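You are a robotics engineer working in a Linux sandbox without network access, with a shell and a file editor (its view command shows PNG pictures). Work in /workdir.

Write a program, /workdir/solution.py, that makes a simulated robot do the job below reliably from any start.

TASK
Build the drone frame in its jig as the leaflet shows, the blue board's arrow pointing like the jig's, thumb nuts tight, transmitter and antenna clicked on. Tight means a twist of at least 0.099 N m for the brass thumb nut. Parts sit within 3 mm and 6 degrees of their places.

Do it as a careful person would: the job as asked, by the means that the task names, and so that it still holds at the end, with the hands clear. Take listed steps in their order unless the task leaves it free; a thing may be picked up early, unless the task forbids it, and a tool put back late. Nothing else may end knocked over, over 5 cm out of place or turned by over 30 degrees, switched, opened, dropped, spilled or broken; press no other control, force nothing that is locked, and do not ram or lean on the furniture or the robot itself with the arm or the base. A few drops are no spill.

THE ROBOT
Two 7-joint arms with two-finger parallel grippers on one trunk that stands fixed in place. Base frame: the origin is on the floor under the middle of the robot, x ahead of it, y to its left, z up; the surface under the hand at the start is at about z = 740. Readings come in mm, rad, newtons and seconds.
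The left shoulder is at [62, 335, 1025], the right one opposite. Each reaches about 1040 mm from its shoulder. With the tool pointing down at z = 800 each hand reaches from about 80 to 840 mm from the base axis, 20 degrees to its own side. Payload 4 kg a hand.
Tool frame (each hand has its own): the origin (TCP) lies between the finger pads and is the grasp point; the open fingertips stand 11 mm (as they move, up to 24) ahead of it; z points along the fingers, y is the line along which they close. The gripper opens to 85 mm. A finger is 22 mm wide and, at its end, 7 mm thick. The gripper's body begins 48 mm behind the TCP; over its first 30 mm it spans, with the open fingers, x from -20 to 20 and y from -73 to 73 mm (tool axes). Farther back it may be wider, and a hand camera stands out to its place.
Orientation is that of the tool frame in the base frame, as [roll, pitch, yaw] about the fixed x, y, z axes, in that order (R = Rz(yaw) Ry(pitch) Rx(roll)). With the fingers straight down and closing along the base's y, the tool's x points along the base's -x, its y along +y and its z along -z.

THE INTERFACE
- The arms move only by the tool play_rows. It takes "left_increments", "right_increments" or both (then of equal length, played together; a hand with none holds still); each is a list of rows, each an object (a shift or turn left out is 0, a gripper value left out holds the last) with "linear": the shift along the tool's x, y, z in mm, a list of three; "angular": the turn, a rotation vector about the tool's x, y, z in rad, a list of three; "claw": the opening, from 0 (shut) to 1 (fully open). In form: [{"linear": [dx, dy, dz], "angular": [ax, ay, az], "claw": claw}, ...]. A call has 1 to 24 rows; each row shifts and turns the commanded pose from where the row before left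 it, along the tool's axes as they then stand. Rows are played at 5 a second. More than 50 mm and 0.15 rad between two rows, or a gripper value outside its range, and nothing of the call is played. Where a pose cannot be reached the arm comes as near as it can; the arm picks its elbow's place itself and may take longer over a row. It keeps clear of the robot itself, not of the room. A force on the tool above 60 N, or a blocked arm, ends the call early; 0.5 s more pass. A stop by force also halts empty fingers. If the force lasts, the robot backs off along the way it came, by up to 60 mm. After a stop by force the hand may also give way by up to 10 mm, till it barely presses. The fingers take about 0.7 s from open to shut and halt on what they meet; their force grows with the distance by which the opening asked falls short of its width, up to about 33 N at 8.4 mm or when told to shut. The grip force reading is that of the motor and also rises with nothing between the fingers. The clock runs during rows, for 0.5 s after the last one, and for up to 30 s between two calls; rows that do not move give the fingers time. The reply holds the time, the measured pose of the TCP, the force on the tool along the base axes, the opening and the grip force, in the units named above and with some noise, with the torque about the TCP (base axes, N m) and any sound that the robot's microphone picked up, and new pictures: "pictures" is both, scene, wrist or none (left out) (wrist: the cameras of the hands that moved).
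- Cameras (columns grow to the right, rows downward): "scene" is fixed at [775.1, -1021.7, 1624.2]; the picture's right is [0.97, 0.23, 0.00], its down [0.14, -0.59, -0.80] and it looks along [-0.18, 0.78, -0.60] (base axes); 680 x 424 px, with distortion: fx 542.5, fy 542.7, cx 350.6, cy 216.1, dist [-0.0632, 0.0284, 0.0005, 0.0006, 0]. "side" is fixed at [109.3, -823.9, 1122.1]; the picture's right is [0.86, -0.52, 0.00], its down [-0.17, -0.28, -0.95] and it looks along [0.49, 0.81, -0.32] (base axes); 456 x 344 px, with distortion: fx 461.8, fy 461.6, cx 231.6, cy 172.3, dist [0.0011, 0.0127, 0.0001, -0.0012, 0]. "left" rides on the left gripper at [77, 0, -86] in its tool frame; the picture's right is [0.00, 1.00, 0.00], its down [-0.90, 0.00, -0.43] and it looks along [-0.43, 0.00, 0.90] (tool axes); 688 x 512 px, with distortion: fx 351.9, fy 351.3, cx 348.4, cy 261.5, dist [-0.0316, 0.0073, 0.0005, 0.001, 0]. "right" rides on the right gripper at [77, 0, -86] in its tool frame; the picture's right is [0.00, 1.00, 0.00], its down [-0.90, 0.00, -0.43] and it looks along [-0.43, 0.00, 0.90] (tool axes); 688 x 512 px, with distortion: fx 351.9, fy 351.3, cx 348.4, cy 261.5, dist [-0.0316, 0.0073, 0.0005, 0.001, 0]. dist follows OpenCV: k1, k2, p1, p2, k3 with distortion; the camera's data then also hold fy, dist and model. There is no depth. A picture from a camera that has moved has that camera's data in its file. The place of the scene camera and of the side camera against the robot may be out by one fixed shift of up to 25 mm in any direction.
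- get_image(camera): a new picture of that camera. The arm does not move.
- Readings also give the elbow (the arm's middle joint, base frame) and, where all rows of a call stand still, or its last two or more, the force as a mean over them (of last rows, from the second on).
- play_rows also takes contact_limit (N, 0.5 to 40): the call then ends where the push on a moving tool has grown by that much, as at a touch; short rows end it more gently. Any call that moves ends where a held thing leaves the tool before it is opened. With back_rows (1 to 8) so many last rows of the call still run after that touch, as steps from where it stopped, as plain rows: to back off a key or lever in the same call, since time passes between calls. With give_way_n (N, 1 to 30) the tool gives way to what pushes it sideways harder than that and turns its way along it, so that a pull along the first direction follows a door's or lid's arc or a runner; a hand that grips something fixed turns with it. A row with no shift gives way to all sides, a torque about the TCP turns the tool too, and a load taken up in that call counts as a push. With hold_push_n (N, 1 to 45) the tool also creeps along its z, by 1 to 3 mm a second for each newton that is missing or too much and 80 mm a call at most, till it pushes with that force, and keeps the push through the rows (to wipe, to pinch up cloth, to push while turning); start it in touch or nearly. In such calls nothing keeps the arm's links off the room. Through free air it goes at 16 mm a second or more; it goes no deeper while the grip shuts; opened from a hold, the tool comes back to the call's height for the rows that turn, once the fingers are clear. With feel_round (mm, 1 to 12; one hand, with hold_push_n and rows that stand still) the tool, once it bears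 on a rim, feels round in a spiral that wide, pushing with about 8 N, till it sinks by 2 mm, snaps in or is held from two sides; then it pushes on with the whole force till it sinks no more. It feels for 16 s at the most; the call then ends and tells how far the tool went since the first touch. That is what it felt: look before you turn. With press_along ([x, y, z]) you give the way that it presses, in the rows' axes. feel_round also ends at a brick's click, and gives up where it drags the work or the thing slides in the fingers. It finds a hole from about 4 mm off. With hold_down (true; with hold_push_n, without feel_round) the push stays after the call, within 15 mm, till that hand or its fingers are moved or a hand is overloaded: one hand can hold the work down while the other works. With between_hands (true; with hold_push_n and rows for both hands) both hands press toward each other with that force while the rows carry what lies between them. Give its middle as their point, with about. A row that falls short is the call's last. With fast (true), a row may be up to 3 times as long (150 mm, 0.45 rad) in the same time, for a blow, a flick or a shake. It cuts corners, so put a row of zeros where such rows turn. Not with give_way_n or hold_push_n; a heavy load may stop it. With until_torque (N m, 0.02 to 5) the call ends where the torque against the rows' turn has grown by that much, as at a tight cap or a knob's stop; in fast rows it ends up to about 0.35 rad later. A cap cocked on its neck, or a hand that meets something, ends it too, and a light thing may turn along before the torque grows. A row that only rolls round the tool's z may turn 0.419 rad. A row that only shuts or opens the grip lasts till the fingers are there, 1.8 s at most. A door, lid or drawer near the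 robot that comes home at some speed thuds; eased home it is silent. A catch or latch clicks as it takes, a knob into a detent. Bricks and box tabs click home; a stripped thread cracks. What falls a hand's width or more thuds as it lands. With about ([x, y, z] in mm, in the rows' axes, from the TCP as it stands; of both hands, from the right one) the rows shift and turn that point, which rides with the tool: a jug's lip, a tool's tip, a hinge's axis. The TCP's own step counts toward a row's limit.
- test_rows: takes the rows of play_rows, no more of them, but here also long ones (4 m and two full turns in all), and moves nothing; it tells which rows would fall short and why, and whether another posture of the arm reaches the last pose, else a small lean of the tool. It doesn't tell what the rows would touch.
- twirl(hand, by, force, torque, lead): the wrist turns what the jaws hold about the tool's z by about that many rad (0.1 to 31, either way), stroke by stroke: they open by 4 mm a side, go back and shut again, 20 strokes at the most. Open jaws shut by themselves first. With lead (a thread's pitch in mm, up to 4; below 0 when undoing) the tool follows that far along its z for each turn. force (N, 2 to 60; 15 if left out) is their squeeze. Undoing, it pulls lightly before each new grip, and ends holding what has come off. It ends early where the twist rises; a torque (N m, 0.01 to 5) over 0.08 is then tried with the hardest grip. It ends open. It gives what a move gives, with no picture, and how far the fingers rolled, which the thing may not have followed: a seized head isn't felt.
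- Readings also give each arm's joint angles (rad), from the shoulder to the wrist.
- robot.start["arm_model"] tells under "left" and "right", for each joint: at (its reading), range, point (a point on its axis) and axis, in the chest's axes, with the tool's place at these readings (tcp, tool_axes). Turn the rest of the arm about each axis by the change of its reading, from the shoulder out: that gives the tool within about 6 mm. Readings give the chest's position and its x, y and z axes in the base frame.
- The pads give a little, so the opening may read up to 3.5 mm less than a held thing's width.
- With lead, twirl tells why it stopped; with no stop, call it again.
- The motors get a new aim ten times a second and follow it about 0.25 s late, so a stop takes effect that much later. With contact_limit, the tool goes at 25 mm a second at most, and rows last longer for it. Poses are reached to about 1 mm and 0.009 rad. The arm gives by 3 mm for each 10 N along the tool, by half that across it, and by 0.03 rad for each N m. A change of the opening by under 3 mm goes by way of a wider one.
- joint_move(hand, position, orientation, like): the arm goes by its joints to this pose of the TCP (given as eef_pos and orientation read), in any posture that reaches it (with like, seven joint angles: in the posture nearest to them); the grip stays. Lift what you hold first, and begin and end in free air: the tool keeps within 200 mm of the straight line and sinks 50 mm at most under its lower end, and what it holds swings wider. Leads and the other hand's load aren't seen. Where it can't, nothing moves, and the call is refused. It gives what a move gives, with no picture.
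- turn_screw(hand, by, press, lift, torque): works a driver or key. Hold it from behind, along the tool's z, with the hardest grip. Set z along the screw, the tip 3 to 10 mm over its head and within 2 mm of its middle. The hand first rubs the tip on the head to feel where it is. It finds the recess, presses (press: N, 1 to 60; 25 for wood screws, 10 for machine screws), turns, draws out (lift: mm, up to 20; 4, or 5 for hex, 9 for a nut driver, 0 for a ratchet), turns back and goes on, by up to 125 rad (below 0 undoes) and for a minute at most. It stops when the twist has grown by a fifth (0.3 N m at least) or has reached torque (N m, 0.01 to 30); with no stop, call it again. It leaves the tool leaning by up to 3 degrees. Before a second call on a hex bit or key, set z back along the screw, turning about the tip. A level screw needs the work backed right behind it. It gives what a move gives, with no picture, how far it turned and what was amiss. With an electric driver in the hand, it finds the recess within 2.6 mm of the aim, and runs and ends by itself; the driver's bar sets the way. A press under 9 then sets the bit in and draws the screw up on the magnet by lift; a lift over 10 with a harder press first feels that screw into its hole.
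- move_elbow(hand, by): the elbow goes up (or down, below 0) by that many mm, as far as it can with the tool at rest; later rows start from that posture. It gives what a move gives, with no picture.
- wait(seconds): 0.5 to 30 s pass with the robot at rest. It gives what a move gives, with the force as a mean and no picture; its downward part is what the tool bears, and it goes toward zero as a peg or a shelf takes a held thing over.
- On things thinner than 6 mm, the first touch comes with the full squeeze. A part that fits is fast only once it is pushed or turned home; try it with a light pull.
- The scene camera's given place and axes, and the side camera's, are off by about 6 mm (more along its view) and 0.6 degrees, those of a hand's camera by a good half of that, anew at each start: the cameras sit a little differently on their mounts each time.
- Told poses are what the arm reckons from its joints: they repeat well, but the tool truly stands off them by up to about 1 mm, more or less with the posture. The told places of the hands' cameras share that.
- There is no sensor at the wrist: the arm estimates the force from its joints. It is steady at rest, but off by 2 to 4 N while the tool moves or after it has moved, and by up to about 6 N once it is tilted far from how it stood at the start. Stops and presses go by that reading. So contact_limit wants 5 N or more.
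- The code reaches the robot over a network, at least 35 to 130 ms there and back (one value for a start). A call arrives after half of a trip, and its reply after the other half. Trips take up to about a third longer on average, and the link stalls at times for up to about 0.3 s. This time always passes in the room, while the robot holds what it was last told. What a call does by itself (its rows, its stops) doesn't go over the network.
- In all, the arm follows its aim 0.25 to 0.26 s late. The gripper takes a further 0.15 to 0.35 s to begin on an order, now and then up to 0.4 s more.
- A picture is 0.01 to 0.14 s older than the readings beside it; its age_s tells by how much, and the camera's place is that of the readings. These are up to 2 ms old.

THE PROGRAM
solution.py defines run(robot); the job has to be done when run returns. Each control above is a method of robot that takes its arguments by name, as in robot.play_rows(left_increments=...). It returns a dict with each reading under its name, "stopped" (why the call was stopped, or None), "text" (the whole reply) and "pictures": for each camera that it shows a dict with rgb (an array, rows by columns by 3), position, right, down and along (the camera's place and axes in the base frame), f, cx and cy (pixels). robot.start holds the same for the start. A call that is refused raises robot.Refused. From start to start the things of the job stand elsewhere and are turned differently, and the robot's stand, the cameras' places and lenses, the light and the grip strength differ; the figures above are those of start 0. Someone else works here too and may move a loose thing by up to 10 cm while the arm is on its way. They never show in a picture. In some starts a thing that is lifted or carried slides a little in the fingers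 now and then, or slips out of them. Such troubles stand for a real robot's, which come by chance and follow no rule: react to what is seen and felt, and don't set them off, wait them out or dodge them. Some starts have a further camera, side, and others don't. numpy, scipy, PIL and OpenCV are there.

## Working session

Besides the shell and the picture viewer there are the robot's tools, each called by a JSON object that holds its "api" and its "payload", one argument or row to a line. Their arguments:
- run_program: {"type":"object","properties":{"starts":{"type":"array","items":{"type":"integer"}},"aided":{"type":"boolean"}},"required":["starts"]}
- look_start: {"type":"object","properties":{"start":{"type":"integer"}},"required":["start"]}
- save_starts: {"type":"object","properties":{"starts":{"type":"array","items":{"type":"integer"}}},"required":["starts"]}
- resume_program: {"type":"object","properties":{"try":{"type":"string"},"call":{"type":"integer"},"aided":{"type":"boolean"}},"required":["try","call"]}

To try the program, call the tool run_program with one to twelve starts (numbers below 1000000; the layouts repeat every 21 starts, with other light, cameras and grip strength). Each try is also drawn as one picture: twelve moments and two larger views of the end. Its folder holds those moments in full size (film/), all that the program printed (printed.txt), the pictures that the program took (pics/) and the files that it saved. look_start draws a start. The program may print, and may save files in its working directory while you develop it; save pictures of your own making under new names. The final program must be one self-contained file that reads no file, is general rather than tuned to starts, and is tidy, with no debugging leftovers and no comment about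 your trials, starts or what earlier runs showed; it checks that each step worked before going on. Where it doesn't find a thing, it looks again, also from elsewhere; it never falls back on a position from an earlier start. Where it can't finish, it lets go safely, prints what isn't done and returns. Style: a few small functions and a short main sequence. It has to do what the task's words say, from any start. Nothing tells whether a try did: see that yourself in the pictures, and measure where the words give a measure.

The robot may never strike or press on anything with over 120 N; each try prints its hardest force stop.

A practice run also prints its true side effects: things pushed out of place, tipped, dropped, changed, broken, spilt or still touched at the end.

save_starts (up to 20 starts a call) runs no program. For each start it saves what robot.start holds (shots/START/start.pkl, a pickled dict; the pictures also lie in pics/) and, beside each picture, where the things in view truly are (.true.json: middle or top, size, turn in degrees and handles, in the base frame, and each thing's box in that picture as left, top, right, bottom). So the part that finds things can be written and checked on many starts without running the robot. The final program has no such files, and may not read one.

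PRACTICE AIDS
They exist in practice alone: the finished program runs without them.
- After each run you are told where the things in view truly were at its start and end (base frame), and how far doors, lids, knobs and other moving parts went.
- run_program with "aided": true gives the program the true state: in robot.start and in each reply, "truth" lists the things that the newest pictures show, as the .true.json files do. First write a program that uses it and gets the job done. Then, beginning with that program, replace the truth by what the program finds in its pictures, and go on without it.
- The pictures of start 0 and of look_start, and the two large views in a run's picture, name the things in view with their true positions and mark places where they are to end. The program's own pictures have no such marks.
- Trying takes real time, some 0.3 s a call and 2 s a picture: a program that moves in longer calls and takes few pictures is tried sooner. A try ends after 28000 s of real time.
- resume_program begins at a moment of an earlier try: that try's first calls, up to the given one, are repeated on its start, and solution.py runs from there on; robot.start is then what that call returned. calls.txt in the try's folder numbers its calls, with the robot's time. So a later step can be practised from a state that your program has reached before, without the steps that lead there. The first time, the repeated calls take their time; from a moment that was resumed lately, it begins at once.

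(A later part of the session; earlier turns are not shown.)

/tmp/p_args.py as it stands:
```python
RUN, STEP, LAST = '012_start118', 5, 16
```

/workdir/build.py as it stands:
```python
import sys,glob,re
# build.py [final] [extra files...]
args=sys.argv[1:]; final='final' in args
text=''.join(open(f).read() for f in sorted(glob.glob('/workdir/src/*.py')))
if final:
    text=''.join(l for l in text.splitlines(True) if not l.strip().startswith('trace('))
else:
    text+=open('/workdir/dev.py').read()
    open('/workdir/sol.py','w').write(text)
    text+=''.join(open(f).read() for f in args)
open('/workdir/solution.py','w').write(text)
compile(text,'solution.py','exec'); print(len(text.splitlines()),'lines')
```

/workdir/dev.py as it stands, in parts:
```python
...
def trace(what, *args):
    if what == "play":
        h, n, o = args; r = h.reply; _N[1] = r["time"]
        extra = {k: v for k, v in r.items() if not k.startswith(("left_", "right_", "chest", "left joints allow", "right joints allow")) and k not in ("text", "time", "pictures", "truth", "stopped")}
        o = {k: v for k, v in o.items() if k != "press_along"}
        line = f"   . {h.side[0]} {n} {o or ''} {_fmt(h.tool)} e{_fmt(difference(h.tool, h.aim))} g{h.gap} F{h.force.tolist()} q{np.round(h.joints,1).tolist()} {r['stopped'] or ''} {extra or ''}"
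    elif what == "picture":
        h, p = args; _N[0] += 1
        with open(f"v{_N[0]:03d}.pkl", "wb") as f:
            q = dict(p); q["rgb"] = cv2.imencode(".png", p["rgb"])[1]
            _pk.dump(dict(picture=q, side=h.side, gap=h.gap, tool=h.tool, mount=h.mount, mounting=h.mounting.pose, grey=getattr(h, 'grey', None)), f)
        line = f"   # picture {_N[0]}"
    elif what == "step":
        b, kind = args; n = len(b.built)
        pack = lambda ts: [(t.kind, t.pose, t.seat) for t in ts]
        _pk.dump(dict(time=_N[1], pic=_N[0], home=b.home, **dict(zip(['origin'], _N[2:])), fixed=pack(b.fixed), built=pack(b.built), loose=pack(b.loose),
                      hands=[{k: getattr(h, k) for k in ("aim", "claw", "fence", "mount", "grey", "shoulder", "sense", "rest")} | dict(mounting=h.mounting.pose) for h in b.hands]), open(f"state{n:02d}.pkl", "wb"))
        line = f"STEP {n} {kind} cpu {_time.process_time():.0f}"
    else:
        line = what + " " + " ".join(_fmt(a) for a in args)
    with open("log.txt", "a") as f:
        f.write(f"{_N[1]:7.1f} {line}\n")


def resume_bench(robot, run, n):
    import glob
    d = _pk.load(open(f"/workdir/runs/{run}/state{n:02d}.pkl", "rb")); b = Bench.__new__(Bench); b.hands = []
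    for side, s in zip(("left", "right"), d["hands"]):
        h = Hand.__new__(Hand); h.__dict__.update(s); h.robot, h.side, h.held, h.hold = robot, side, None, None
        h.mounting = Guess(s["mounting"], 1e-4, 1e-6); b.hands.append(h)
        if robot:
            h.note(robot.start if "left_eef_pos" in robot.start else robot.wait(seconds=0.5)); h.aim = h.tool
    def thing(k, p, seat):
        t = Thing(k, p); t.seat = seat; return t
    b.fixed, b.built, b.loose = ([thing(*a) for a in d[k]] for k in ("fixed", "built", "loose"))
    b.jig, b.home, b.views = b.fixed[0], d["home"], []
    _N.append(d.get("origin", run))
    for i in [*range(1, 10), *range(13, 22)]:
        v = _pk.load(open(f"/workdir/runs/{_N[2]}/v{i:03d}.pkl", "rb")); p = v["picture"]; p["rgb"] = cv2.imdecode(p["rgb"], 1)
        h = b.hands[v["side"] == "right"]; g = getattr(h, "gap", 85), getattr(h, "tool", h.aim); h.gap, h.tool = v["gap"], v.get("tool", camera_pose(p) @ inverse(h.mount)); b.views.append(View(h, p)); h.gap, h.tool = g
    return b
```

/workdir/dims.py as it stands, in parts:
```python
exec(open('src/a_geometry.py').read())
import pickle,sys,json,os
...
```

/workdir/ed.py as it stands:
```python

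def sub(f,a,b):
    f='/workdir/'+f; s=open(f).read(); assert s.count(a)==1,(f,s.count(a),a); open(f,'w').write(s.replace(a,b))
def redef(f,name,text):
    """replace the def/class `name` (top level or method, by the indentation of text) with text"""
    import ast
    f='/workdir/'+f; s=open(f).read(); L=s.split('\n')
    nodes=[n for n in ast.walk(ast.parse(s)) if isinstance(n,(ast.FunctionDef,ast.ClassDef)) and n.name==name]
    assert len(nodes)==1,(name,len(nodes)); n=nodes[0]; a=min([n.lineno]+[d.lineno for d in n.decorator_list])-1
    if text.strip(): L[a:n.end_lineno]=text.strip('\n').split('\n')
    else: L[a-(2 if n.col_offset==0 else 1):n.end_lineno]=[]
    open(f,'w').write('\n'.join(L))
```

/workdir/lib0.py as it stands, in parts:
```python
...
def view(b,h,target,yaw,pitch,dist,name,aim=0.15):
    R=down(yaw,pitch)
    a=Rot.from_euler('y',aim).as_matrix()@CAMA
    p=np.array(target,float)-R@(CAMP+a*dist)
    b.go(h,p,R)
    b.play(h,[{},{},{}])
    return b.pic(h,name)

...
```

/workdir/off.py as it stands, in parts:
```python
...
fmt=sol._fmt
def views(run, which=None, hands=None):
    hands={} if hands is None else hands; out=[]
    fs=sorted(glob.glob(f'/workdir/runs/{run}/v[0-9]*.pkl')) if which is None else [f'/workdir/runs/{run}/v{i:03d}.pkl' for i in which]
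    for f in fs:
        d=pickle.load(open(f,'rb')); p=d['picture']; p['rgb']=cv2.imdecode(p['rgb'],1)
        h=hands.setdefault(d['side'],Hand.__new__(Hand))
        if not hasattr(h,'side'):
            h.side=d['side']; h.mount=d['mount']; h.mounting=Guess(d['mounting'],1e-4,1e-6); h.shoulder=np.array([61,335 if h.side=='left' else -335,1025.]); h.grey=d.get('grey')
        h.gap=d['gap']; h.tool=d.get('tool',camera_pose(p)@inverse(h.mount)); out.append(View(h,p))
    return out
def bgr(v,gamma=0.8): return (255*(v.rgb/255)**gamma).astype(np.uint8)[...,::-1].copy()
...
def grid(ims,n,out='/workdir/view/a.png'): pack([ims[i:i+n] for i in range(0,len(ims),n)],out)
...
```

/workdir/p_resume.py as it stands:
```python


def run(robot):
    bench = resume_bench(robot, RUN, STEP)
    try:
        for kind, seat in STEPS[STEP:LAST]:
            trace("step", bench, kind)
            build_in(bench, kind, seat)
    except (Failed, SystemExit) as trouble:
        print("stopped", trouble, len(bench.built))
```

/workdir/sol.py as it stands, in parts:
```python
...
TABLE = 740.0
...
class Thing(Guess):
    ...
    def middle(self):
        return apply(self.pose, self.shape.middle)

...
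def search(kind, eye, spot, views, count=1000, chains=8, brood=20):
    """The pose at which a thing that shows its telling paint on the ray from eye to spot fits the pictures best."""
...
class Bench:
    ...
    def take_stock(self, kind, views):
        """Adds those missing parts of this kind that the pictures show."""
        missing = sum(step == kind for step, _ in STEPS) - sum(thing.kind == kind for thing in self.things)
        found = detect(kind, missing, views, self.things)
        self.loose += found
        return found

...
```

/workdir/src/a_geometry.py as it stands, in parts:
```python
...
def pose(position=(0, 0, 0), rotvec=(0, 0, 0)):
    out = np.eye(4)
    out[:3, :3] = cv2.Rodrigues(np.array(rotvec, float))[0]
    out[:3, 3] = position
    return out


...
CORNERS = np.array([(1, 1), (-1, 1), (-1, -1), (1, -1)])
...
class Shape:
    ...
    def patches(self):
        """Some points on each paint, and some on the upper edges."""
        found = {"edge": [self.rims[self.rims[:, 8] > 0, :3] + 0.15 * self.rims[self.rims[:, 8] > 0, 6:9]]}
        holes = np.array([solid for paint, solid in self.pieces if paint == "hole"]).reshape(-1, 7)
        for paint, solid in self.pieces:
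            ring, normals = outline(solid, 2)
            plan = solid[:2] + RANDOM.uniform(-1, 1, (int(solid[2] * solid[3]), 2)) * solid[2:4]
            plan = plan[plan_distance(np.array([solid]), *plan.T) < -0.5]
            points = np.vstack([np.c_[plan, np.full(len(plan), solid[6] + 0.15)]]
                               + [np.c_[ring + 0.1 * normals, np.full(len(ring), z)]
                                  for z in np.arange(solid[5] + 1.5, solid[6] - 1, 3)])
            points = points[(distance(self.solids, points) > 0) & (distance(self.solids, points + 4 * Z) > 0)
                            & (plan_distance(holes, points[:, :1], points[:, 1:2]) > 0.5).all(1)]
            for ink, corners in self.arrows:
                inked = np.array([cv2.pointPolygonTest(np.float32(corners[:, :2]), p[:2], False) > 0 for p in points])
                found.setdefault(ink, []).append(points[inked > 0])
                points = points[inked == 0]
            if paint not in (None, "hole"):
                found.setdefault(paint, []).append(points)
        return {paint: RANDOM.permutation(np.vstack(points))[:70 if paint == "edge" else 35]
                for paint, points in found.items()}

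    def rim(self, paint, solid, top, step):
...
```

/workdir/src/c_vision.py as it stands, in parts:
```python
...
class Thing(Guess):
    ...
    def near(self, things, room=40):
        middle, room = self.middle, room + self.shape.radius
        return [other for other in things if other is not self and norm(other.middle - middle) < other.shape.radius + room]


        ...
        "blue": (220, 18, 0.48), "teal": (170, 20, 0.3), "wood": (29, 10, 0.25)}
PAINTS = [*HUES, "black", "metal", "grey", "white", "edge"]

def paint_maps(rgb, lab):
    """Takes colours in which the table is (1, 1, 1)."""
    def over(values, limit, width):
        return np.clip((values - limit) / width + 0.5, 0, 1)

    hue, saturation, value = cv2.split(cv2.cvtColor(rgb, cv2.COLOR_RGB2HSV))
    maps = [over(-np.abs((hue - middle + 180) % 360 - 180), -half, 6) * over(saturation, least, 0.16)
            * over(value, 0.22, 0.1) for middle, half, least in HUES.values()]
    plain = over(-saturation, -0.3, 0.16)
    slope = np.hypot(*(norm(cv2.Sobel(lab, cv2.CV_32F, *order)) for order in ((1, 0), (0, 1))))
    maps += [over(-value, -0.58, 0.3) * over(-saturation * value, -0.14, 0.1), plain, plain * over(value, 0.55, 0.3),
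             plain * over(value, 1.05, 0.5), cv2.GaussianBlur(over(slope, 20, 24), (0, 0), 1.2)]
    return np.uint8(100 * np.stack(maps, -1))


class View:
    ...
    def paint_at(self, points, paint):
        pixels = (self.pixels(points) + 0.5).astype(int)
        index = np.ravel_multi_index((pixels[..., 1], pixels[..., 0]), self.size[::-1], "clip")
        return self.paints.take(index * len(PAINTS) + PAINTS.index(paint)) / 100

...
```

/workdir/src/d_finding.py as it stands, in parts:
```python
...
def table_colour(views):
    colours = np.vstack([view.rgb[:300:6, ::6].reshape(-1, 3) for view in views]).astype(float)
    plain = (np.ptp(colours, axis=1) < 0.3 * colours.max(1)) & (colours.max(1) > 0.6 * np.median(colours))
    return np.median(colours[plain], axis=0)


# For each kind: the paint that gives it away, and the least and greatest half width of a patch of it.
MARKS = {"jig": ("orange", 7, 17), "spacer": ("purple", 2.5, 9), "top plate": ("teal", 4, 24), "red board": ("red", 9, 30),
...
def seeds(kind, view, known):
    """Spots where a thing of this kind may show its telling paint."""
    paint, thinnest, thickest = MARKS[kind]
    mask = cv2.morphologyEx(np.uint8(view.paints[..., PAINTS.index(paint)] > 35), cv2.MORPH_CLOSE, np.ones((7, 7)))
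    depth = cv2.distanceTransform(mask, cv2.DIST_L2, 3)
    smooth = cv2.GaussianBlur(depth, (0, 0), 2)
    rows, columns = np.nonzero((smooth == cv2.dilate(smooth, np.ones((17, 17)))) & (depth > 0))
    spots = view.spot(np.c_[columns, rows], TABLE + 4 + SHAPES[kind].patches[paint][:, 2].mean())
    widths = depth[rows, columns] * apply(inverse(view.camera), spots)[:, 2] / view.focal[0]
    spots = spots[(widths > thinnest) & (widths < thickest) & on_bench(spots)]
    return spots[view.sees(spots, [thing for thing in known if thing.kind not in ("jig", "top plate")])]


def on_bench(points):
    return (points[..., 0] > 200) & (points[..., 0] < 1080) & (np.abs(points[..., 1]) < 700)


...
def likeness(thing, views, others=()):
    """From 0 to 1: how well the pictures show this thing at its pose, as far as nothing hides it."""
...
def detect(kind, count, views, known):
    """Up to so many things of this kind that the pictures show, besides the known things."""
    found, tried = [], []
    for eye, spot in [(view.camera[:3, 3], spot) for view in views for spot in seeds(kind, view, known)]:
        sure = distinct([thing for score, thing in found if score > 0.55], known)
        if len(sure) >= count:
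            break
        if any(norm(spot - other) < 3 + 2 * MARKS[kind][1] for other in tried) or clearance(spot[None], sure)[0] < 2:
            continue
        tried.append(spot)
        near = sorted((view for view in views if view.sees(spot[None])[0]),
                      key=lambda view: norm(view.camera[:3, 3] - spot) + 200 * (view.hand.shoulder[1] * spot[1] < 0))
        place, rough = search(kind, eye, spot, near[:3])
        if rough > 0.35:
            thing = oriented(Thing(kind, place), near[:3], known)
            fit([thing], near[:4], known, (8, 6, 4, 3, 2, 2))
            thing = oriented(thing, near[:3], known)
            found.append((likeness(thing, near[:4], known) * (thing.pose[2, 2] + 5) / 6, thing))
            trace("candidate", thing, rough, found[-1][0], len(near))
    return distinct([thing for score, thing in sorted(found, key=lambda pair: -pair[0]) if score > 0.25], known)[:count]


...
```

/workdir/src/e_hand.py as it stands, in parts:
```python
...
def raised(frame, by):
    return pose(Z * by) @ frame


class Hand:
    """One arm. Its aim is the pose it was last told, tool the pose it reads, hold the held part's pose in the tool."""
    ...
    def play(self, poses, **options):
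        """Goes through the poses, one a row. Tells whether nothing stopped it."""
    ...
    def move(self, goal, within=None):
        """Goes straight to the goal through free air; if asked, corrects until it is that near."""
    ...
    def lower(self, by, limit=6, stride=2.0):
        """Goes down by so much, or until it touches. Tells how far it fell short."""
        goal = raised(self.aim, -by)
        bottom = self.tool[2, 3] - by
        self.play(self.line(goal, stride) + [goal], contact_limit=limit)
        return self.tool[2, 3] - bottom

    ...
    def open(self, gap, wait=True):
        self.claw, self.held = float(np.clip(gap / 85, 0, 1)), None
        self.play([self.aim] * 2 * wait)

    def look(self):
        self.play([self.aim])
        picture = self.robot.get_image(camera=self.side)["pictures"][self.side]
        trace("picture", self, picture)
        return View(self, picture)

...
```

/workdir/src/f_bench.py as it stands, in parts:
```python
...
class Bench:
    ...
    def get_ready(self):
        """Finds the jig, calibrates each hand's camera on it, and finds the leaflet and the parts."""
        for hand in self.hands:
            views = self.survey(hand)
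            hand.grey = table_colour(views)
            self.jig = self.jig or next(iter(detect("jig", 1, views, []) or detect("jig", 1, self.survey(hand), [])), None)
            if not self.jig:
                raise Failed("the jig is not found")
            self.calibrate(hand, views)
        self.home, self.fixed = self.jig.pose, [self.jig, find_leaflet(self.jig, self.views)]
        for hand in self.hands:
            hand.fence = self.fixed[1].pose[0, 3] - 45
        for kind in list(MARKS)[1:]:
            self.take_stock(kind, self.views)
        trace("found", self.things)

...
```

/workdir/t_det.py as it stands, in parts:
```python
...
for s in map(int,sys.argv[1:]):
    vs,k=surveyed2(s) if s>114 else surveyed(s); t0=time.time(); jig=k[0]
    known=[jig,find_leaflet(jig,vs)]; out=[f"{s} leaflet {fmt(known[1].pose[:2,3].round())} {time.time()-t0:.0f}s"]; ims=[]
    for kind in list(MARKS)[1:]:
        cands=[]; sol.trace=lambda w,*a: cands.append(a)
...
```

View /workdir/view/a.png

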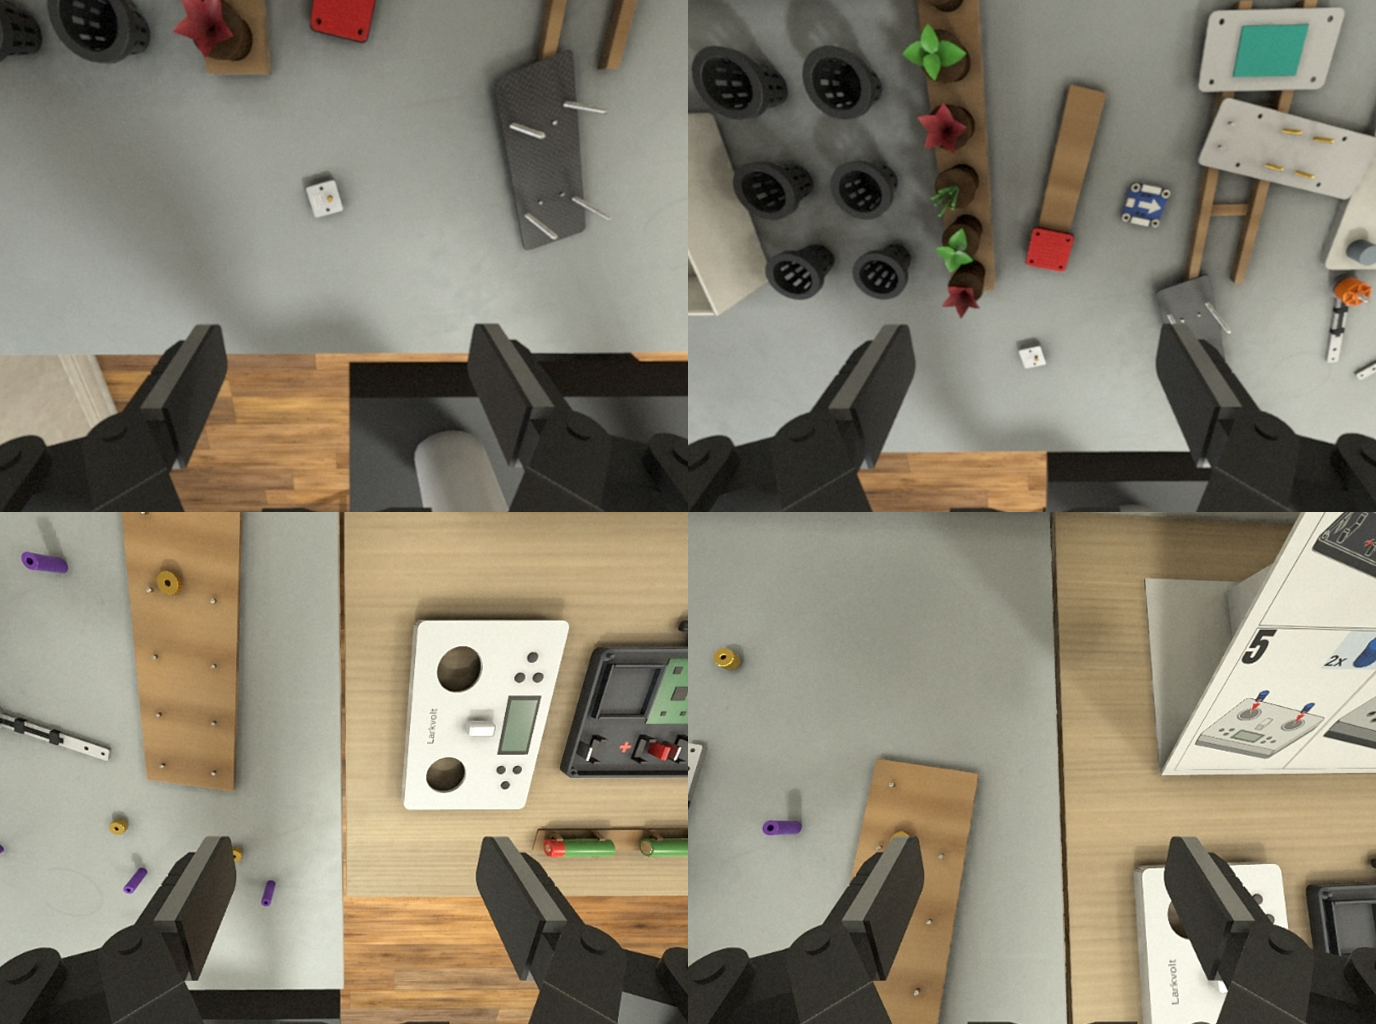

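```bash
cd /workdir && export OMP_NUM_THREADS=1 OPENBLAS_NUM_THREADS=1 && sed -i 's#runs/$1/log.txt | sed#runs/$1/log.txt | grep -v " candidate " | sed#' lg && python - <<'E'
from ed import *
sub('src/a_geometry.py','''            if paint not in (None, "hole"):
                found.setdefault(paint, []).append(points)
''','''            if paint not in (None, "hole"):
                found.setdefault(paint, []).append(points)
        if len(holes) and self.radius < 25:
            found["hole"] = [holes[:, [0, 1, 6]] + (*corner * 0.4, 0.15) for corner in CORNERS]
''')
sub('src/c_vision.py','"white", "edge"]','"white", "hole", "edge"]')
sub('src/c_vision.py','''             plain * over(value, 1.05, 0.5), cv2.GaussianBlur(over(slope, 20, 24), (0, 0), 1.2)]''',
'''             plain * over(value, 1.05, 0.5), over(1 - value / (filled + 0.01), 0.15, 0.3),
             cv2.GaussianBlur(over(slope, 20, 24), (0, 0), 1.2)]''')
sub('src/c_vision.py','''    plain = over(-saturation, -0.3, 0.16)
''','''    plain, filled = over(-saturation, -0.3, 0.16), cv2.morphologyEx(value, cv2.MORPH_CLOSE, np.ones((13, 13)))
''')
sub('src/d_finding.py','''# For each kind: the paint''','''def table_edge(views, side):
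    """How far to that side the table reaches."""
    for y in range(300, 700, 10):
        strip = np.array([(x, side * y, TABLE) for x in range(330, 1000, 10)])
        if (np.max([view.paint_at(strip, "grey") for view in views], 0) > 0.6).mean() < 0.1:
            break
    return y


# For each kind: the paint''')
sub('src/d_finding.py','''    spots = spots[(widths > thinnest) & (widths < thickest) & on_bench(spots)]
''','''    on_table = (spots[:, 0] > 250) & (spots[:, 0] < 1080) & (np.abs(spots[:, 1]) < view.hand.edge + 10)
    spots = spots[(widths > thinnest) & (widths < thickest) & on_table]
''')
redef('src/d_finding.py','on_bench','')
sub('src/d_finding.py','''            found.append((likeness(thing, near[:4], known) * (thing.pose[2, 2] + 5) / 6, thing))
''','''            credit = (thing.pose[2, 2] + 4) / 5 * (1 if len(near) > 1 else 0.7)
            found.append((credit * likeness(thing, near[:4], known), thing))
''')
sub('src/f_bench.py','hand.grey = table_colour(views)\n','hand.grey = table_colour(views)\n            hand.edge = table_edge(views, np.sign(hand.shoulder[1]))\n')
sub('dev.py','"fence", "mount"','"fence", "edge", "mount"')
sub('dev.py','h = Hand.__new__(Hand); h.__dict__','h = Hand.__new__(Hand); h.edge = 690 if side == "left" else 440; h.__dict__')
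sub('off.py',"h.side=d['side'];","h.side=d['side']; h.edge=690;")
s=open('t_det.py').read()
s=s.replace("jig=k[0]\n","jig=k[0]\n    for h in {v.hand for v in vs}: h.edge=table_edge([v for v in vs if v.hand is h],np.sign(h.shoulder[1]))\n").replace("leaflet {fmt(known[1].pose[:2,3].round())} {time.time()-t0:.0f}s","{sorted(h.edge for h in {v.hand for v in vs})}")
open('t_det.py','w').write(s)
E
python build.py; (python t_det.py 115 116 118 120 121 123 124 126 > /tmp/a.txt 2>&1 &) ; python t_det.py 105 106 107 108 109 110 111 112 113 114 > /tmp/b.txt 2>&1; sleep 20; cat /tmp/a.txt /tmp/b.txt | cut -c1-330
```

```text
1272 lines
115 [490, 690]; spa 79 78 72 67|0; top 57|0; red 76|0; blu 59|0; ant 25|12; nut 73 71 64 39t85|21; cam 70|16; ora 62 61|9; sil 56 54|49; mid 60|6; tra 56|11; bot 61|0 38s
116 [480, 690]; spa 77 76 75 67|0; top 88|0; red 81|25; blu 62|0; ant 43|12; nut 77 77 74 66|26; cam 57|13; ora 63 62|10; sil 59 53|51; mid 61t7|8; tra 66|11; bot 66|9 49s
118 [480, 690]; spa 81 79 79 78|0; top 89|0; red 79|19; blu 55|0; ant 47|11; nut 78 76 73 72|27; cam 62|14; ora 63 60|17; sil 59 59|50; mid 64|7; tra 51|25; bot 68|0 33s
120 [480, 690]; spa 75 71 69 68|0; top 91|0; red 84|0; blu 72t18|0; ant 59|16; nut 78 77 74t12 68|0; cam 68|12; ora 66 58|10; sil 53 50|49; mid 65t12|10; tra 66t19|15; bot 77|0 43s
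121 [530, 690]; spa 76 76 73 67|0; top 57|0; red 89|12; blu 71|0; ant 41|9; nut 75 71 67 62|14; cam 69|6; ora 60 55|7; sil 58 47|49; mid 55|6; tra 72|13; bot 60|17 49s
105 [460, 690]; spa 71 69 68|24 MISS [[455.0, -277.0, 763.0]] [[654.0, -376.0, 757.0]] SHORT; top 86|0; red 82|12; blu 63|0; ant |15 SHORT; nut 74 72 69 67|21; cam 49|21; ora 64 62|8; sil 57 48|51; mid 73|0; tra 72|22; bot 64|14 21s
106 [570, 690]; spa 70 67 49t8 26t113|0 MISS [[710.0, -278.0, 755.0]] [[710.0, -275.0, 767.0]]; top 64|0; red 81|0; blu 69|0; ant |15 SHORT; nut 73 72 70 62|23; cam 61|19; ora 64 61|9; sil 57 47|50; mid 54|11; tra 69|21; bot 65|0 38s
107 [440, 690]; spa 73 69 65 62|0; top 61|0; red 69|20 MISS [[460.0, 493.0, 754.0]] [[455.0, 495.0, 747.0]]; blu 73|0; ant 29|16; nut 72 67t9 61 60t6|29; cam 66|0; ora 62 57|10; sil 49 47|51; mid 55|0; tra 65|0; bot 69|0 18s
108 [430, 690]; spa 78 76 76 74|0; top 88|0; red 84|0; blu 49|0; ant 56|10; nut 79 78 76 69|0; cam 65|0; ora 63 62|14; sil 63 55|50; mid 65|0; tra 67|0; bot 71|0 16s
109 [580, 690]; spa 83 81 80 77|0; top 89|0; red 83|0; blu 74|0; ant 54|10; nut 84 81 79 78|25; cam 73|12; ora 66 47|9; sil 65 63|26; mid 69|7; tra 72|16; bot 65|13 24s
110 [480, 690]; spa 75 74 64 63|0; top 60|0; red 56|13; blu 66|0; ant 40|12; nut 76 75 73 71t6|0; cam 60|0; ora 63 58|9; sil 59|53 MISS [[414.0, -95.0, 757.0]] [[690.0, -160.0, 758.0]] SHORT; mid 52|8; tra 63|0; bot 62t6|15 20s
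111 [580, 690]; spa 81 75 72 69|0; top 89|0; red 81|0; blu 79|0; ant |12 SHORT; nut 72 59 51t9|53 MISS [[724.0, -519.0, 745.0]] [[770.0, -497.0, 741.0]] SHORT; cam 71|11; ora 66 65|11; sil 63 53|48; mid 68|3; tra 70|19; bot 62t13|0 23s
112 [430, 690]; spa 78 77 71 51|0 MISS [[720.0, -304.0, 763.0]] [[717.0, -312.0, 752.0]]; top 72|0; red 58|14; blu 68t16|0; ant 54|15; nut 71 71t6 69 47t26|21; cam 42|24; ora 64 63|8; sil 56 53|50; mid 53|10; tra 67|17; bot 68|0 28s
113 [430, 690]; spa 76 71 67 66t23|0; top 73|0; red 58|18; blu 64t21|0; ant 47|13; nut 76 71t7 68 67|21; cam 65|17; ora 68 66|10; sil 59 55|36; mid 68|0; tra 46|26; bot 70|0 19s
114 [430, 690]; spa 80 77 75 65|0; top 83|0; red 82|18; blu 59|0; ant 45|10; nut 77 77 76 71|22; cam 40|15; ora 66 59|7; sil 62 58|49; mid 61t15|6; tra 62|0; bot 56t6|0 17s
```

```bash
cd /workdir && tail -3 /tmp/a.txt | cut -c1-300; python - <<'E'
from ed import *
sub('p_resume.py','''    try:
''','''    bench.loose = [t for t in bench.loose if t.middle[1] > -bench.hands[1].edge]
    bench.take_stock("transmitter", bench.views)
    try:
''')
E
./rs 013_start118 6 21
```

```text
120 [480, 690]; spa 75 71 69 68|0; top 91|0; red 84|0; blu 72t18|0; ant 59|16; nut 78 77 74t12 68|0; cam 68|12; ora 66 58|10; sil 53 50|49; mid 65t12|10; tra 66t19|15; bot 77|0 43s
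121 [530, 690]; spa 76 76 73 67|0; top 57|0; red 89|12; blu 71|0; ant 41|9; nut 75 71 67 62|14; cam 69|6; ora 60 55|7; sil 58 47|49; mid 55|6; tra 72|13; bot 60|17 49s
123 [570, 690]; spa 80 79 75 75|0; top 64|0; red 83|0; blu 71|0; ant 46|10; nut 79 77 75|24 MISS [[582.0, -520.0, 745.0]] [[408.0, -291.0, 745.0]] SHORT; cam 67|12; ora 67 67|7; sil 60 55|50; mid 50|11; tra 61|6; bot 70|13 57s
1286 lines
['304 410.7 s play_rows', '305 410.8 s get_image'] 410.7
```

{"api": "resume_program", "payload": {
  "try": "013_start118",
  "call": 304
}}

```text
start 118: the program ran to its end; ended at 711 s after 252 calls; force stops 0; side effects: none; picture: runs/014_start118/film.png
truly, at the start (base frame, mm): bottom plate middle [438.0, 294.0, 771.0], turned -158.0 degrees; middle plate middle [647.0, 249.0, 763.0], turned -103.0 degrees; top plate middle [725.0, 291.0, 754.0], turned -89.0 degrees; orange motor arm middle [456.0, 129.0, 757.0], turned 12.0 degrees; orange motor arm middle [414.0, 31.0, 757.0], turned -46.0 degrees; silver motor arm middle [610.0, -191.0, 757.0], turned 68.0 degrees; silver motor arm middle [752.0, -166.0, 757.0], turned 170.0 degrees; purple spacer middle [745.0, -254.0, 755.0], turned 132.0 degrees; purple spacer middle [423.0, -386.0, 755.0], turned 43.0 degrees; purple spacer middle [476.0, -92.0, 755.0], turned -88.0 degrees; purple spacer middle [442.0, -242.0, 755.0], turned 72.0 degrees; red speed controller middle [552.0, 466.0, 754.0], turned -102.0 degrees; blue flight controller middle [595.0, 372.0, 744.0], turned -102.0 degrees; orange camera middle [872.0, 397.0, 750.0], turned 157.0 degrees; brass thumb nut middle [471.0, -353.0, 745.0], turned 20.0 degrees; brass thumb nut middle [731.0, -342.0, 753.0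], turned 51.0 degrees
truly, at the end (base frame, mm): bottom plate middle [638.0, 51.0, 789.0], turned -90.0 degrees; middle plate middle [638.0, 50.0, 783.0], turned 90.0 degrees; top plate middle [725.0, 291.0, 754.0], turned -89.0 degrees; orange motor arm middle [690.0, -19.0, 784.0], turned -41.0 degrees; orange motor arm middle [585.0, -18.0, 784.0], turned -140.0 degrees; silver motor arm middle [585.0, 118.0, 784.0], turned 141.0 degrees; silver motor arm middle [691.0, 119.0, 784.0], turned 40.0 degrees; purple spacer middle [617.0, 93.0, 789.0], turned 153.0 degrees; purple spacer middle [659.0, 93.0, 789.0], turned 155.0 degrees; purple spacer middle [659.0, 8.0, 789.0], turned -45.0 degrees; purple spacer middle [617.0, 9.0, 789.0], turned 90.0 degrees; red speed controller middle [639.0, 50.0, 777.0], turned -90.0 degrees; blue flight controller middle [639.0, 50.0, 785.0], turned -90.0 degrees; orange camera middle [872.0, 397.0, 750.0], turned 157.0 degrees; brass thumb nut middle [471.0, -353.0, 745.0], turned 20.0 degrees; brass thumb nut middle [731.0, -342.0, 753.0], turned 51.0 degrees
stopped the camera cannot be gripped 13
```

```bash
cd /workdir && cat > lg <<'E'
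#!/usr/bin/env python
# lg RUN [t0 [t1]] ; env V=0 events only, 1 + notable plays, 2 all
import sys,os,re
a=float(sys.argv[2]) if len(sys.argv)>2 else 0; b=float(sys.argv[3]) if len(sys.argv)>3 else 1e9
V=int(os.environ.get('V',1)); W=int(os.environ.get('W',190)); G=os.environ.get('G')
import glob
for l in open(glob.glob(f'/workdir/runs/*{sys.argv[1]}')[-1]+'/log.txt' if '_' in sys.argv[1] else sorted(glob.glob(f'/workdir/runs/*_start{sys.argv[1]}'))[-1]+'/log.txt'):
    w=l.split()
    try: t=float(w[0])
    except: continue
    if not a<=t<=b or w[1] in('candidate','found'): continue
    if G and not re.search(G,l): continue
    if w[1]=='.' and not G:
        notable='{' in l or 'stopped' in l
        if V<1 or (V<2 and not notable): continue
    if V<2 and not G and w[1] in('measured','plan'): continue
    if not os.environ.get('Q'): l=re.sub(r" q\[[^]]*\]","",l)
    if V<2: l=re.sub(r" e\([^)]*\)","",l)
    l=re.sub(r"stopped in row (\d+) \((left|right) hand\): the force on the tool changed.*tool got",r"TOUCH\1",l)
    l=l.replace("'contact_limit'","cl").replace("'hold_push_n'","hp").replace("'feel_round'","fr").replace('tool went since the first touch','went')
    print(re.sub(' +',' ',l.strip())[:W])
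E
W=260 ./lg 118 410 540
```

```text
420.8 # picture 1
420.8 located <transmitter [409.48 484.32 740.34 y104.9 t-0.0,-0.0]> 0.66
424.8 . l move_elbow {'by': 150} [307.80 414.40 870.70 y105.2 l1.3,1.6] g38.9 F[-0.3, 0.5, 1.0] {'left hand out of reach, approached as far as the arm can': 'row 1'}
427.1 # picture 2
427.1 located <transmitter [409.56 484.33 740.10 y105.0 t0.0,-0.0]> 0.72
431.4 . l 5 {cl: 6} [409.70 484.30 766.30 y105.1 l0.1,-0.0] g38.9 F[1.5, 0.5, 1.9]
433.0 grasped [-0.06, 0.0, -0.21]
441.4 # picture 3
441.4 held (-0.40 -0.03 0.01 0.09 0.51 0.07) 0.57
441.4 off (0.65 -0.47 -8.99 0.77 0.12 0.17)
444.1 # picture 4
444.1 held (0.02 -0.01 -0.02 0.01 0.00 0.01) 0.72
444.1 off (-0.24 0.18 0.33 0.10 0.24 0.20)
452.4 . l 6 {cl: 10} [638.50 116.30 799.30 y-89.9 l0.5,-0.2] g28.1 F[1.0, -0.9, 2.8]
452.4 short transmitter -0.33 (-0.93 -0.22 0.33 0.10 0.22 0.23)
455.0 . l 10 {hp: 22} [639.20 115.90 796.50 y-90.0 l0.3,-0.5] g28.1 F[-4.3, 2.8, 23.2]
458.9 # picture 5
458.9 seated transmitter (0.31 0.10 -0.30 -0.39 -0.39 0.09) 0.67
458.9 STEP 7 red board cpu 5
463.1 # picture 6
463.1 located <red board [552.07 465.08 751.75 y168.2 t0.0,-0.0]> 0.71
467.4 # picture 7
467.4 located <red board [552.24 465.90 750.12 y168.1 t0.0,0.0]> 0.75
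472.0 . l 6 {cl: 6} [551.90 466.40 771.70 y-11.9 l-0.1,0.1] g52.0 F[0.6, -0.2, 0.9]
474.0 grasped [-0.34, -0.0, 1.66]
479.0 # picture 8
479.0 held (-0.39 -0.03 -0.43 0.29 -0.09 -0.42) 0.62
479.0 off (0.20 -0.42 -6.71 -0.47 -0.00 -0.38)
480.9 # picture 9
480.9 held (0.15 0.00 -0.16 -0.15 0.24 -0.00) 0.62
480.9 off (-0.19 -0.16 0.39 -0.35 0.25 -0.31)
485.2 . l 13 {cl: 10} [638.80 50.20 795.50 y-0.6 l-0.1,0.2] g42.1 F[-1.0, 0.7, 4.5]
485.2 short red board 1.01 (-0.59 -0.25 -1.01 -0.06 -0.01 0.12)
488.5 # picture 10
488.5 seated red board (0.42 0.13 1.28 -0.02 0.34 0.03) 0.68
488.5 STEP 8 blue board cpu 7
494.6 # picture 11
494.6 located <blue board [595.79 371.76 739.47 y-101.8 t0.0,-0.0]> 0.66
498.9 # picture 12
498.9 located <blue board [595.45 371.64 739.69 y-101.7 t0.0,-0.0]> 0.67
502.7 . l 6 {cl: 6} [595.50 371.40 761.30 y-101.5 l0.0,0.1] g49.9 F[0.8, -0.5, 1.7]
504.8 grasped [-0.13, 0.0, 0.71]
509.4 # picture 13
509.4 held (-0.41 0.07 -0.00 -0.31 -0.38 -0.27) 0.51
509.4 off (0.54 -0.34 -6.66 -0.45 -0.33 -0.02)
511.4 # picture 14
511.4 held (-0.02 -0.00 -0.01 0.11 -0.17 -0.00) 0.50
511.4 off (0.07 0.00 0.08 -0.18 0.09 -0.05)
515.1 . l 10 {cl: 10} [638.70 50.20 803.40 y-90.4 l-0.5,-0.3] g38.9 F[1.1, 0.0, 2.5]
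515.1 short blue board 0.22 (-0.62 0.10 -0.22 0.07 0.06 0.00)
518.3 # picture 15
518.3 seated blue board (0.36 -0.27 0.55 0.71 -0.25 0.06) 0.70
518.3 STEP 9 spacer cpu 8
521.9 # picture 16
521.9 located <spacer [476.54 -90.84 737.19 y-53.7 t0.0,-0.0]> 0.68
526.5 # picture 17
526.5 located <spacer [475.87 -91.55 738.73 y-53.7 t0.0,0.0]> 0.62
530.2 . l 5 {cl: 6} [475.50 -91.10 777.40 y-54.0 l-0.1,-0.1] g22.1 F[1.4, -0.3, 1.5]
531.7 grasped [-0.44, 0.0, 0.73]
537.0 # picture 18
537.0 held (-0.70 0.15 0.09 -0.70 -0.23 -0.00) 0.49
537.0 off (0.57 -0.69 -8.03 0.15 -0.13 -0.09)
```

```bash
cd /workdir && grep -c heard runs/014_start118/log.txt; V=2 W=300 ./lg 118 444 459; G='short|seated|TROUBLE|feel|STEP' W=230 ./lg 118 537 712; V=2 ./lg 118 700 720 | tail -12
```

```text
0
444.1 . l 1 [637.80 115.90 807.90 y-89.9 l0.5,-0.1] e(-0.06 0.06 -0.05 -0.07 -0.10 -0.16) g28.1 F[-0.2, -0.8, 0.5]
444.1 # picture 4
444.1 measured <jig [637.90 50.60 739.36 y-90.0 t0.1,-0.1]> (0.16 0.09 -0.03 0.01 -0.03 0.21)
444.1 held (0.02 -0.01 -0.02 0.01 0.00 0.01) 0.72
444.1 off (-0.24 0.18 0.33 0.10 0.24 0.20)
445.2 . l 1 [638.00 115.70 808.80 y-89.9 l0.5,-0.1] e(0.33 -0.33 0.57 -0.10 -0.11 -0.23) g28.1 F[-0.2, -1.2, 0.1]
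446.0 . l 1 [638.00 115.70 807.90 y-89.9 l0.5,-0.1] e(0.33 -0.33 -0.33 -0.10 -0.11 -0.23) g28.1 F[0.0, -0.8, 0.3]
446.8 . l 1 [637.40 116.80 809.00 y-89.3 l0.5,-0.1] e(-0.27 0.77 0.77 -0.10 -0.11 0.40) g28.1 F[0.1, -1.4, -0.1]
447.6 . l 1 [638.10 115.80 807.50 y-89.3 l0.5,-0.1] e(0.43 -0.23 -0.73 -0.10 -0.11 0.40) g28.1 F[-0.3, -1.1, 0.3]
448.3 . l 1 [638.10 115.90 808.70 y-89.4 l0.5,-0.1] e(0.43 -0.13 0.47 -0.10 -0.11 0.28) g28.1 F[-0.2, -1.1, -0.3]
449.1 . l 1 [637.20 116.00 808.40 y-89.9 l0.5,-0.2] e(-0.47 -0.03 0.17 -0.10 -0.22 -0.23) g28.1 F[0.7, -1.1, -0.1]
449.9 . l 1 [637.10 115.90 808.10 y-89.9 l0.5,-0.1] e(-0.57 -0.13 -0.13 -0.10 -0.11 -0.23) g28.1 F[0.8, -1.2, -0.4]
450.6 . l 1 [638.00 116.60 808.00 y-89.8 l0.5,-0.1] e(0.33 0.57 -0.23 -0.10 -0.11 -0.12) g28.1 F[0.7, -1.1, -0.6]
452.4 . l 6 {cl: 10} [638.50 116.30 799.30 y-89.9 l0.5,-0.2] e(0.65 -0.04 1.06 -0.08 -0.20 -0.21) g28.1 F[1.0, -0.9, 2.8]
452.4 short transmitter -0.33 (-0.93 -0.22 0.33 0.10 0.22 0.23)
455.0 . l 10 {hp: 22} [639.20 115.90 796.50 y-90.0 l0.3,-0.5] e(1.35 -0.44 -1.74 -0.31 -0.49 -0.33) g28.1 F[-4.3, 2.8, 23.2]
457.2 . l 2 [638.50 116.10 797.10 y-90.0 l0.3,-0.5] e(-0.70 0.20 0.60 0.00 0.00 0.00) g37.5 F[0.9, -0.4, 0.5]
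458.2 . l 2 [637.80 116.60 827.20 y-89.5 l0.7,-0.2] e(-1.40 0.70 -14.30 0.40 0.29 0.52) g37.5 F[1.4, 0.3, 0.7]
458.9 . l 1 [637.90 116.60 826.70 y-89.5 l0.7,-0.1] e(-0.53 0.31 -6.93 0.32 0.35 0.42) g37.5 F[1.5, 0.3, 0.7]
458.9 # picture 5
458.9 measured <jig [638.10 50.43 739.22 y-90.0 t0.1,-0.0]> (0.17 -0.68 -0.04 -0.01 -0.00 -0.22)
458.9 seated transmitter (0.31 0.10 -0.30 -0.39 -0.39 0.09) 0.67
458.9 STEP 7 red board cpu 5
458.9 plan <red board [553.87 467.48 750.19 y167.9 t1.2,0.5]> 1.06 left [0.00 0.00 23.44 y180.0 l0.0,-0.0] True 4
547.1 short spacer 37.01 (-0.63 0.35 -37.01 0.12 0.36 -0.01)
553.1 . l 2 {hp: 10, fr: 3} [658.00 7.90 809.80 y-22.6 l0.3,-1.2] g9.9 F[0.5, -0.3, 3.1] stopped in row 2 (left hand): it sank and bears again, or is held from two sides; the commanded pose is now the measured one {'the left went'
554.0 short spacer -2.09 (1.06 0.28 2.09 0.32 0.53 -0.12)
557.0 seated spacer (-2.82 1.15 -2.25 0.95 2.13 -0.00) 0.50
557.0 STEP 10 spacer cpu 10
571.6 TROUBLE the spacer is not where it was
607.6 short spacer -1.16 (-0.03 -0.76 1.16 -0.17 -0.04 -0.02)
610.8 seated spacer (-1.20 -0.46 -1.03 -1.28 1.62 -0.00) 0.55
610.8 STEP 11 spacer cpu 13
623.4 TROUBLE the spacer is not where it was
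661.4 short spacer -0.83 (0.24 -0.44 0.83 -0.02 -0.10 -0.15)
664.5 seated spacer (-1.26 -0.90 -1.21 -1.37 1.38 -0.00) 0.58
664.5 STEP 12 spacer cpu 16
699.0 short spacer -0.42 (0.31 -0.29 0.42 -0.18 0.11 -0.21)
702.2 seated spacer (-0.66 -0.30 -2.16 0.06 -0.71 0.00) 0.59
702.2 STEP 13 camera cpu 18
710.5 TROUBLE the camera cannot be gripped
702.2 # picture 44
702.2 measured <jig [638.25 50.18 739.93 y-90.1 t-0.0,0.0]> (0.38 0.02 -0.13 -0.05 -0.04 -0.36)
702.2 seated spacer (-0.66 -0.30 -2.16 0.06 -0.71 0.00) 0.59
702.2 STEP 13 camera cpu 18
702.2 plan <camera [886.72 394.42 739.25 y157.9 t0.0,-0.9]> 13.94 left [6.41 -0.00 24.79 y180.0 l0.0,57.3] False 7
706.8 . r 14 [500.50 -501.60 940.30 y0.0 l0.1,-0.0] e(0.50 1.65 0.30 0.09 0.00 0.00) g18.4 F[-0.3, 0.4, -0.3]
709.8 . l 12 [747.80 408.40 869.20 y-22.4 l-21.9,-54.2] e(0.02 0.50 -0.80 -0.10 -0.26 -0.10) g85.1 F[2.3, 0.8, -0.1]
710.5 . l 1 [747.40 408.50 868.80 y-22.4 l-21.8,-54.0] e(-0.39 0.25 -0.64 -0.05 0.03 -0.04) g85.1 F[2.7, 1.2, -0.3]
710.5 # picture 45
710.5 located <camera [883.76 392.90 739.08 y157.7 t-0.0,0.0]> 0.71
710.5 plan <camera [883.76 392.90 739.08 y157.7 t-0.0,0.0]> 20 None None False 7
710.5 TROUBLE the camera cannot be gripped
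```

```bash
cd /workdir && export OMP_NUM_THREADS=1 OPENBLAS_NUM_THREADS=1 && cat > pv <<'E'
#!/usr/bin/env python
# pv RUN n n n ... [-z] : pictures of a run in a grid
from off import *
import sys
run=sys.argv[1]
if '_' not in run: run=sorted(glob.glob(f'/workdir/runs/*_start{run}'))[-1].split('/')[-1]
z='-z' in sys.argv
vs=views(run,[int(a) for a in sys.argv[2:] if a!='-z'])
ims=[cv2.resize(bgr(v)[170:470,194:494],(450,450),interpolation=cv2.INTER_CUBIC) if z else cv2.resize(bgr(v),(459,341),interpolation=cv2.INTER_AREA) if len(vs)>2 else bgr(v) for v in vs]
grid(ims,3)
E
chmod +x pv; ./pv 118 4 5 15 -z
```

```text
(no output)
```

View /workdir/view/a.png

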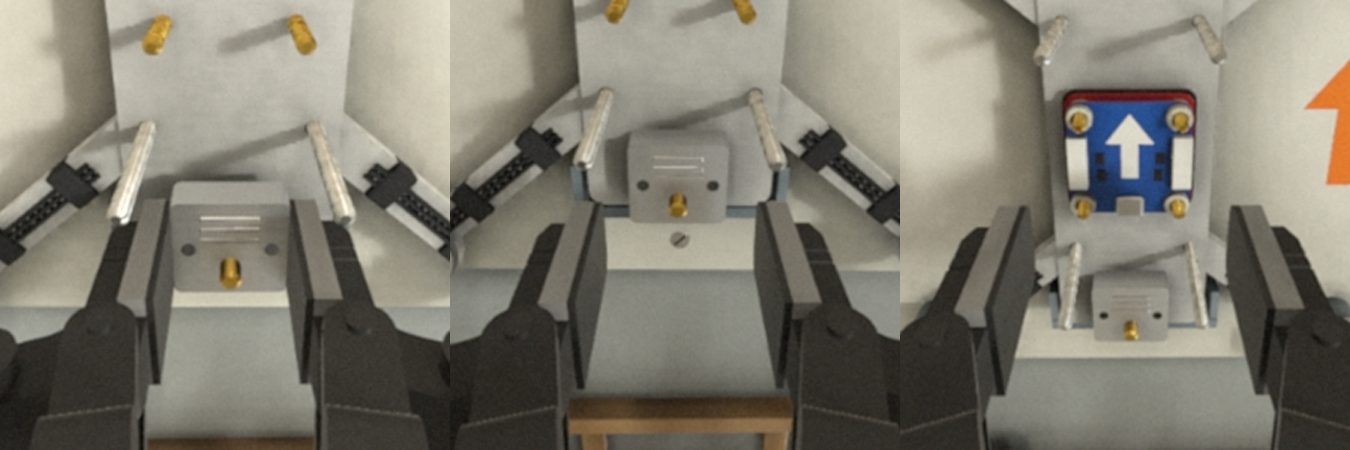

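```bash
cd /workdir && grep -E " 45[0-9]\.[0-9] s" runs/014_start118/calls.txt | head; cat > p_click.py <<'E'


def run(robot):
    bench = resume_bench(robot, "014_start118", 6)
    hand = bench.hands[0]; hand.claw = 0
    hand.play([raised(hand.aim, 0)]*2)
    trace("text", hand.reply["text"][:100])
    for limit in (0, 10, 20, 30, 40):
        if limit:
            hand.lower(25, limit, 0.8)
        hand.move(raised(hand.aim, 6))
        hand.look()
E
python build.py p_click.py
```

```text
335 450.6 s play_rows
336 452.4 s play_rows
337 455.0 s play_rows
338 457.2 s play_rows
339 458.2 s play_rows
340 458.9 s play_rows
341 459.0 s get_image
1284 lines
```

{"api": "resume_program", "payload": {
  "try": "014_start118",
  "call": 336
}}

```text
start 118: the program ran to its end; ended at 484 s after 22 calls; force stops 1, the hardest at 61 N; side effects: none; picture: runs/015_start118/film.png
truly, at the start (base frame, mm): bottom plate middle [438.0, 294.0, 771.0], turned -158.0 degrees; middle plate middle [647.0, 249.0, 763.0], turned -103.0 degrees; top plate middle [725.0, 291.0, 754.0], turned -89.0 degrees; orange motor arm middle [456.0, 129.0, 757.0], turned 12.0 degrees; orange motor arm middle [414.0, 31.0, 757.0], turned -46.0 degrees; silver motor arm middle [610.0, -191.0, 757.0], turned 68.0 degrees; silver motor arm middle [752.0, -166.0, 757.0], turned 170.0 degrees; purple spacer middle [745.0, -254.0, 755.0], turned 132.0 degrees; purple spacer middle [423.0, -386.0, 755.0], turned 43.0 degrees; purple spacer middle [476.0, -92.0, 755.0], turned -88.0 degrees; purple spacer middle [442.0, -242.0, 755.0], turned 72.0 degrees; red speed controller middle [552.0, 466.0, 754.0], turned -102.0 degrees; blue flight controller middle [595.0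, 372.0, 744.0], turned -102.0 degrees; orange camera middle [872.0, 397.0, 750.0], turned 157.0 degrees; brass thumb nut middle [471.0, -353.0, 745.0], turned 20.0 degrees; brass thumb nut middle [731.0, -342.0, 753.0], turned 51.0 degrees
truly, at the end (base frame, mm): bottom plate middle [638.0, 50.0, 789.0], turned -90.0 degrees; middle plate middle [638.0, 50.0, 783.0], turned 90.0 degrees; top plate middle [725.0, 291.0, 754.0], turned -89.0 degrees; orange motor arm middle [690.0, -19.0, 784.0], turned -41.0 degrees; orange motor arm middle [585.0, -18.0, 784.0], turned -140.0 degrees; silver motor arm middle [584.0, 119.0, 784.0], turned 140.0 degrees; silver motor arm middle [691.0, 119.0, 784.0], turned 40.0 degrees; purple spacer middle [745.0, -254.0, 755.0], turned 132.0 degrees; purple spacer middle [423.0, -386.0, 755.0], turned 43.0 degrees; purple spacer middle [476.0, -92.0, 755.0], turned -88.0 degrees; purple spacer middle [442.0, -242.0, 755.0], turned 72.0 degrees; red speed controller middle [552.0, 466.0, 754.0], turned -102.0 degrees; blue flight controller middle [595.0, 372.0, 744.0], turned -102.0 degrees; brass thumb nut middle [471.0, -353.0, 745.0], turned 20.0 degrees; brass thumb nut middle [731.0, -342.0, 753.0], turned 51.0 degrees; brass thumb nut middle [884.0, -195.0, 745.0], turned 20.0 degrees
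```

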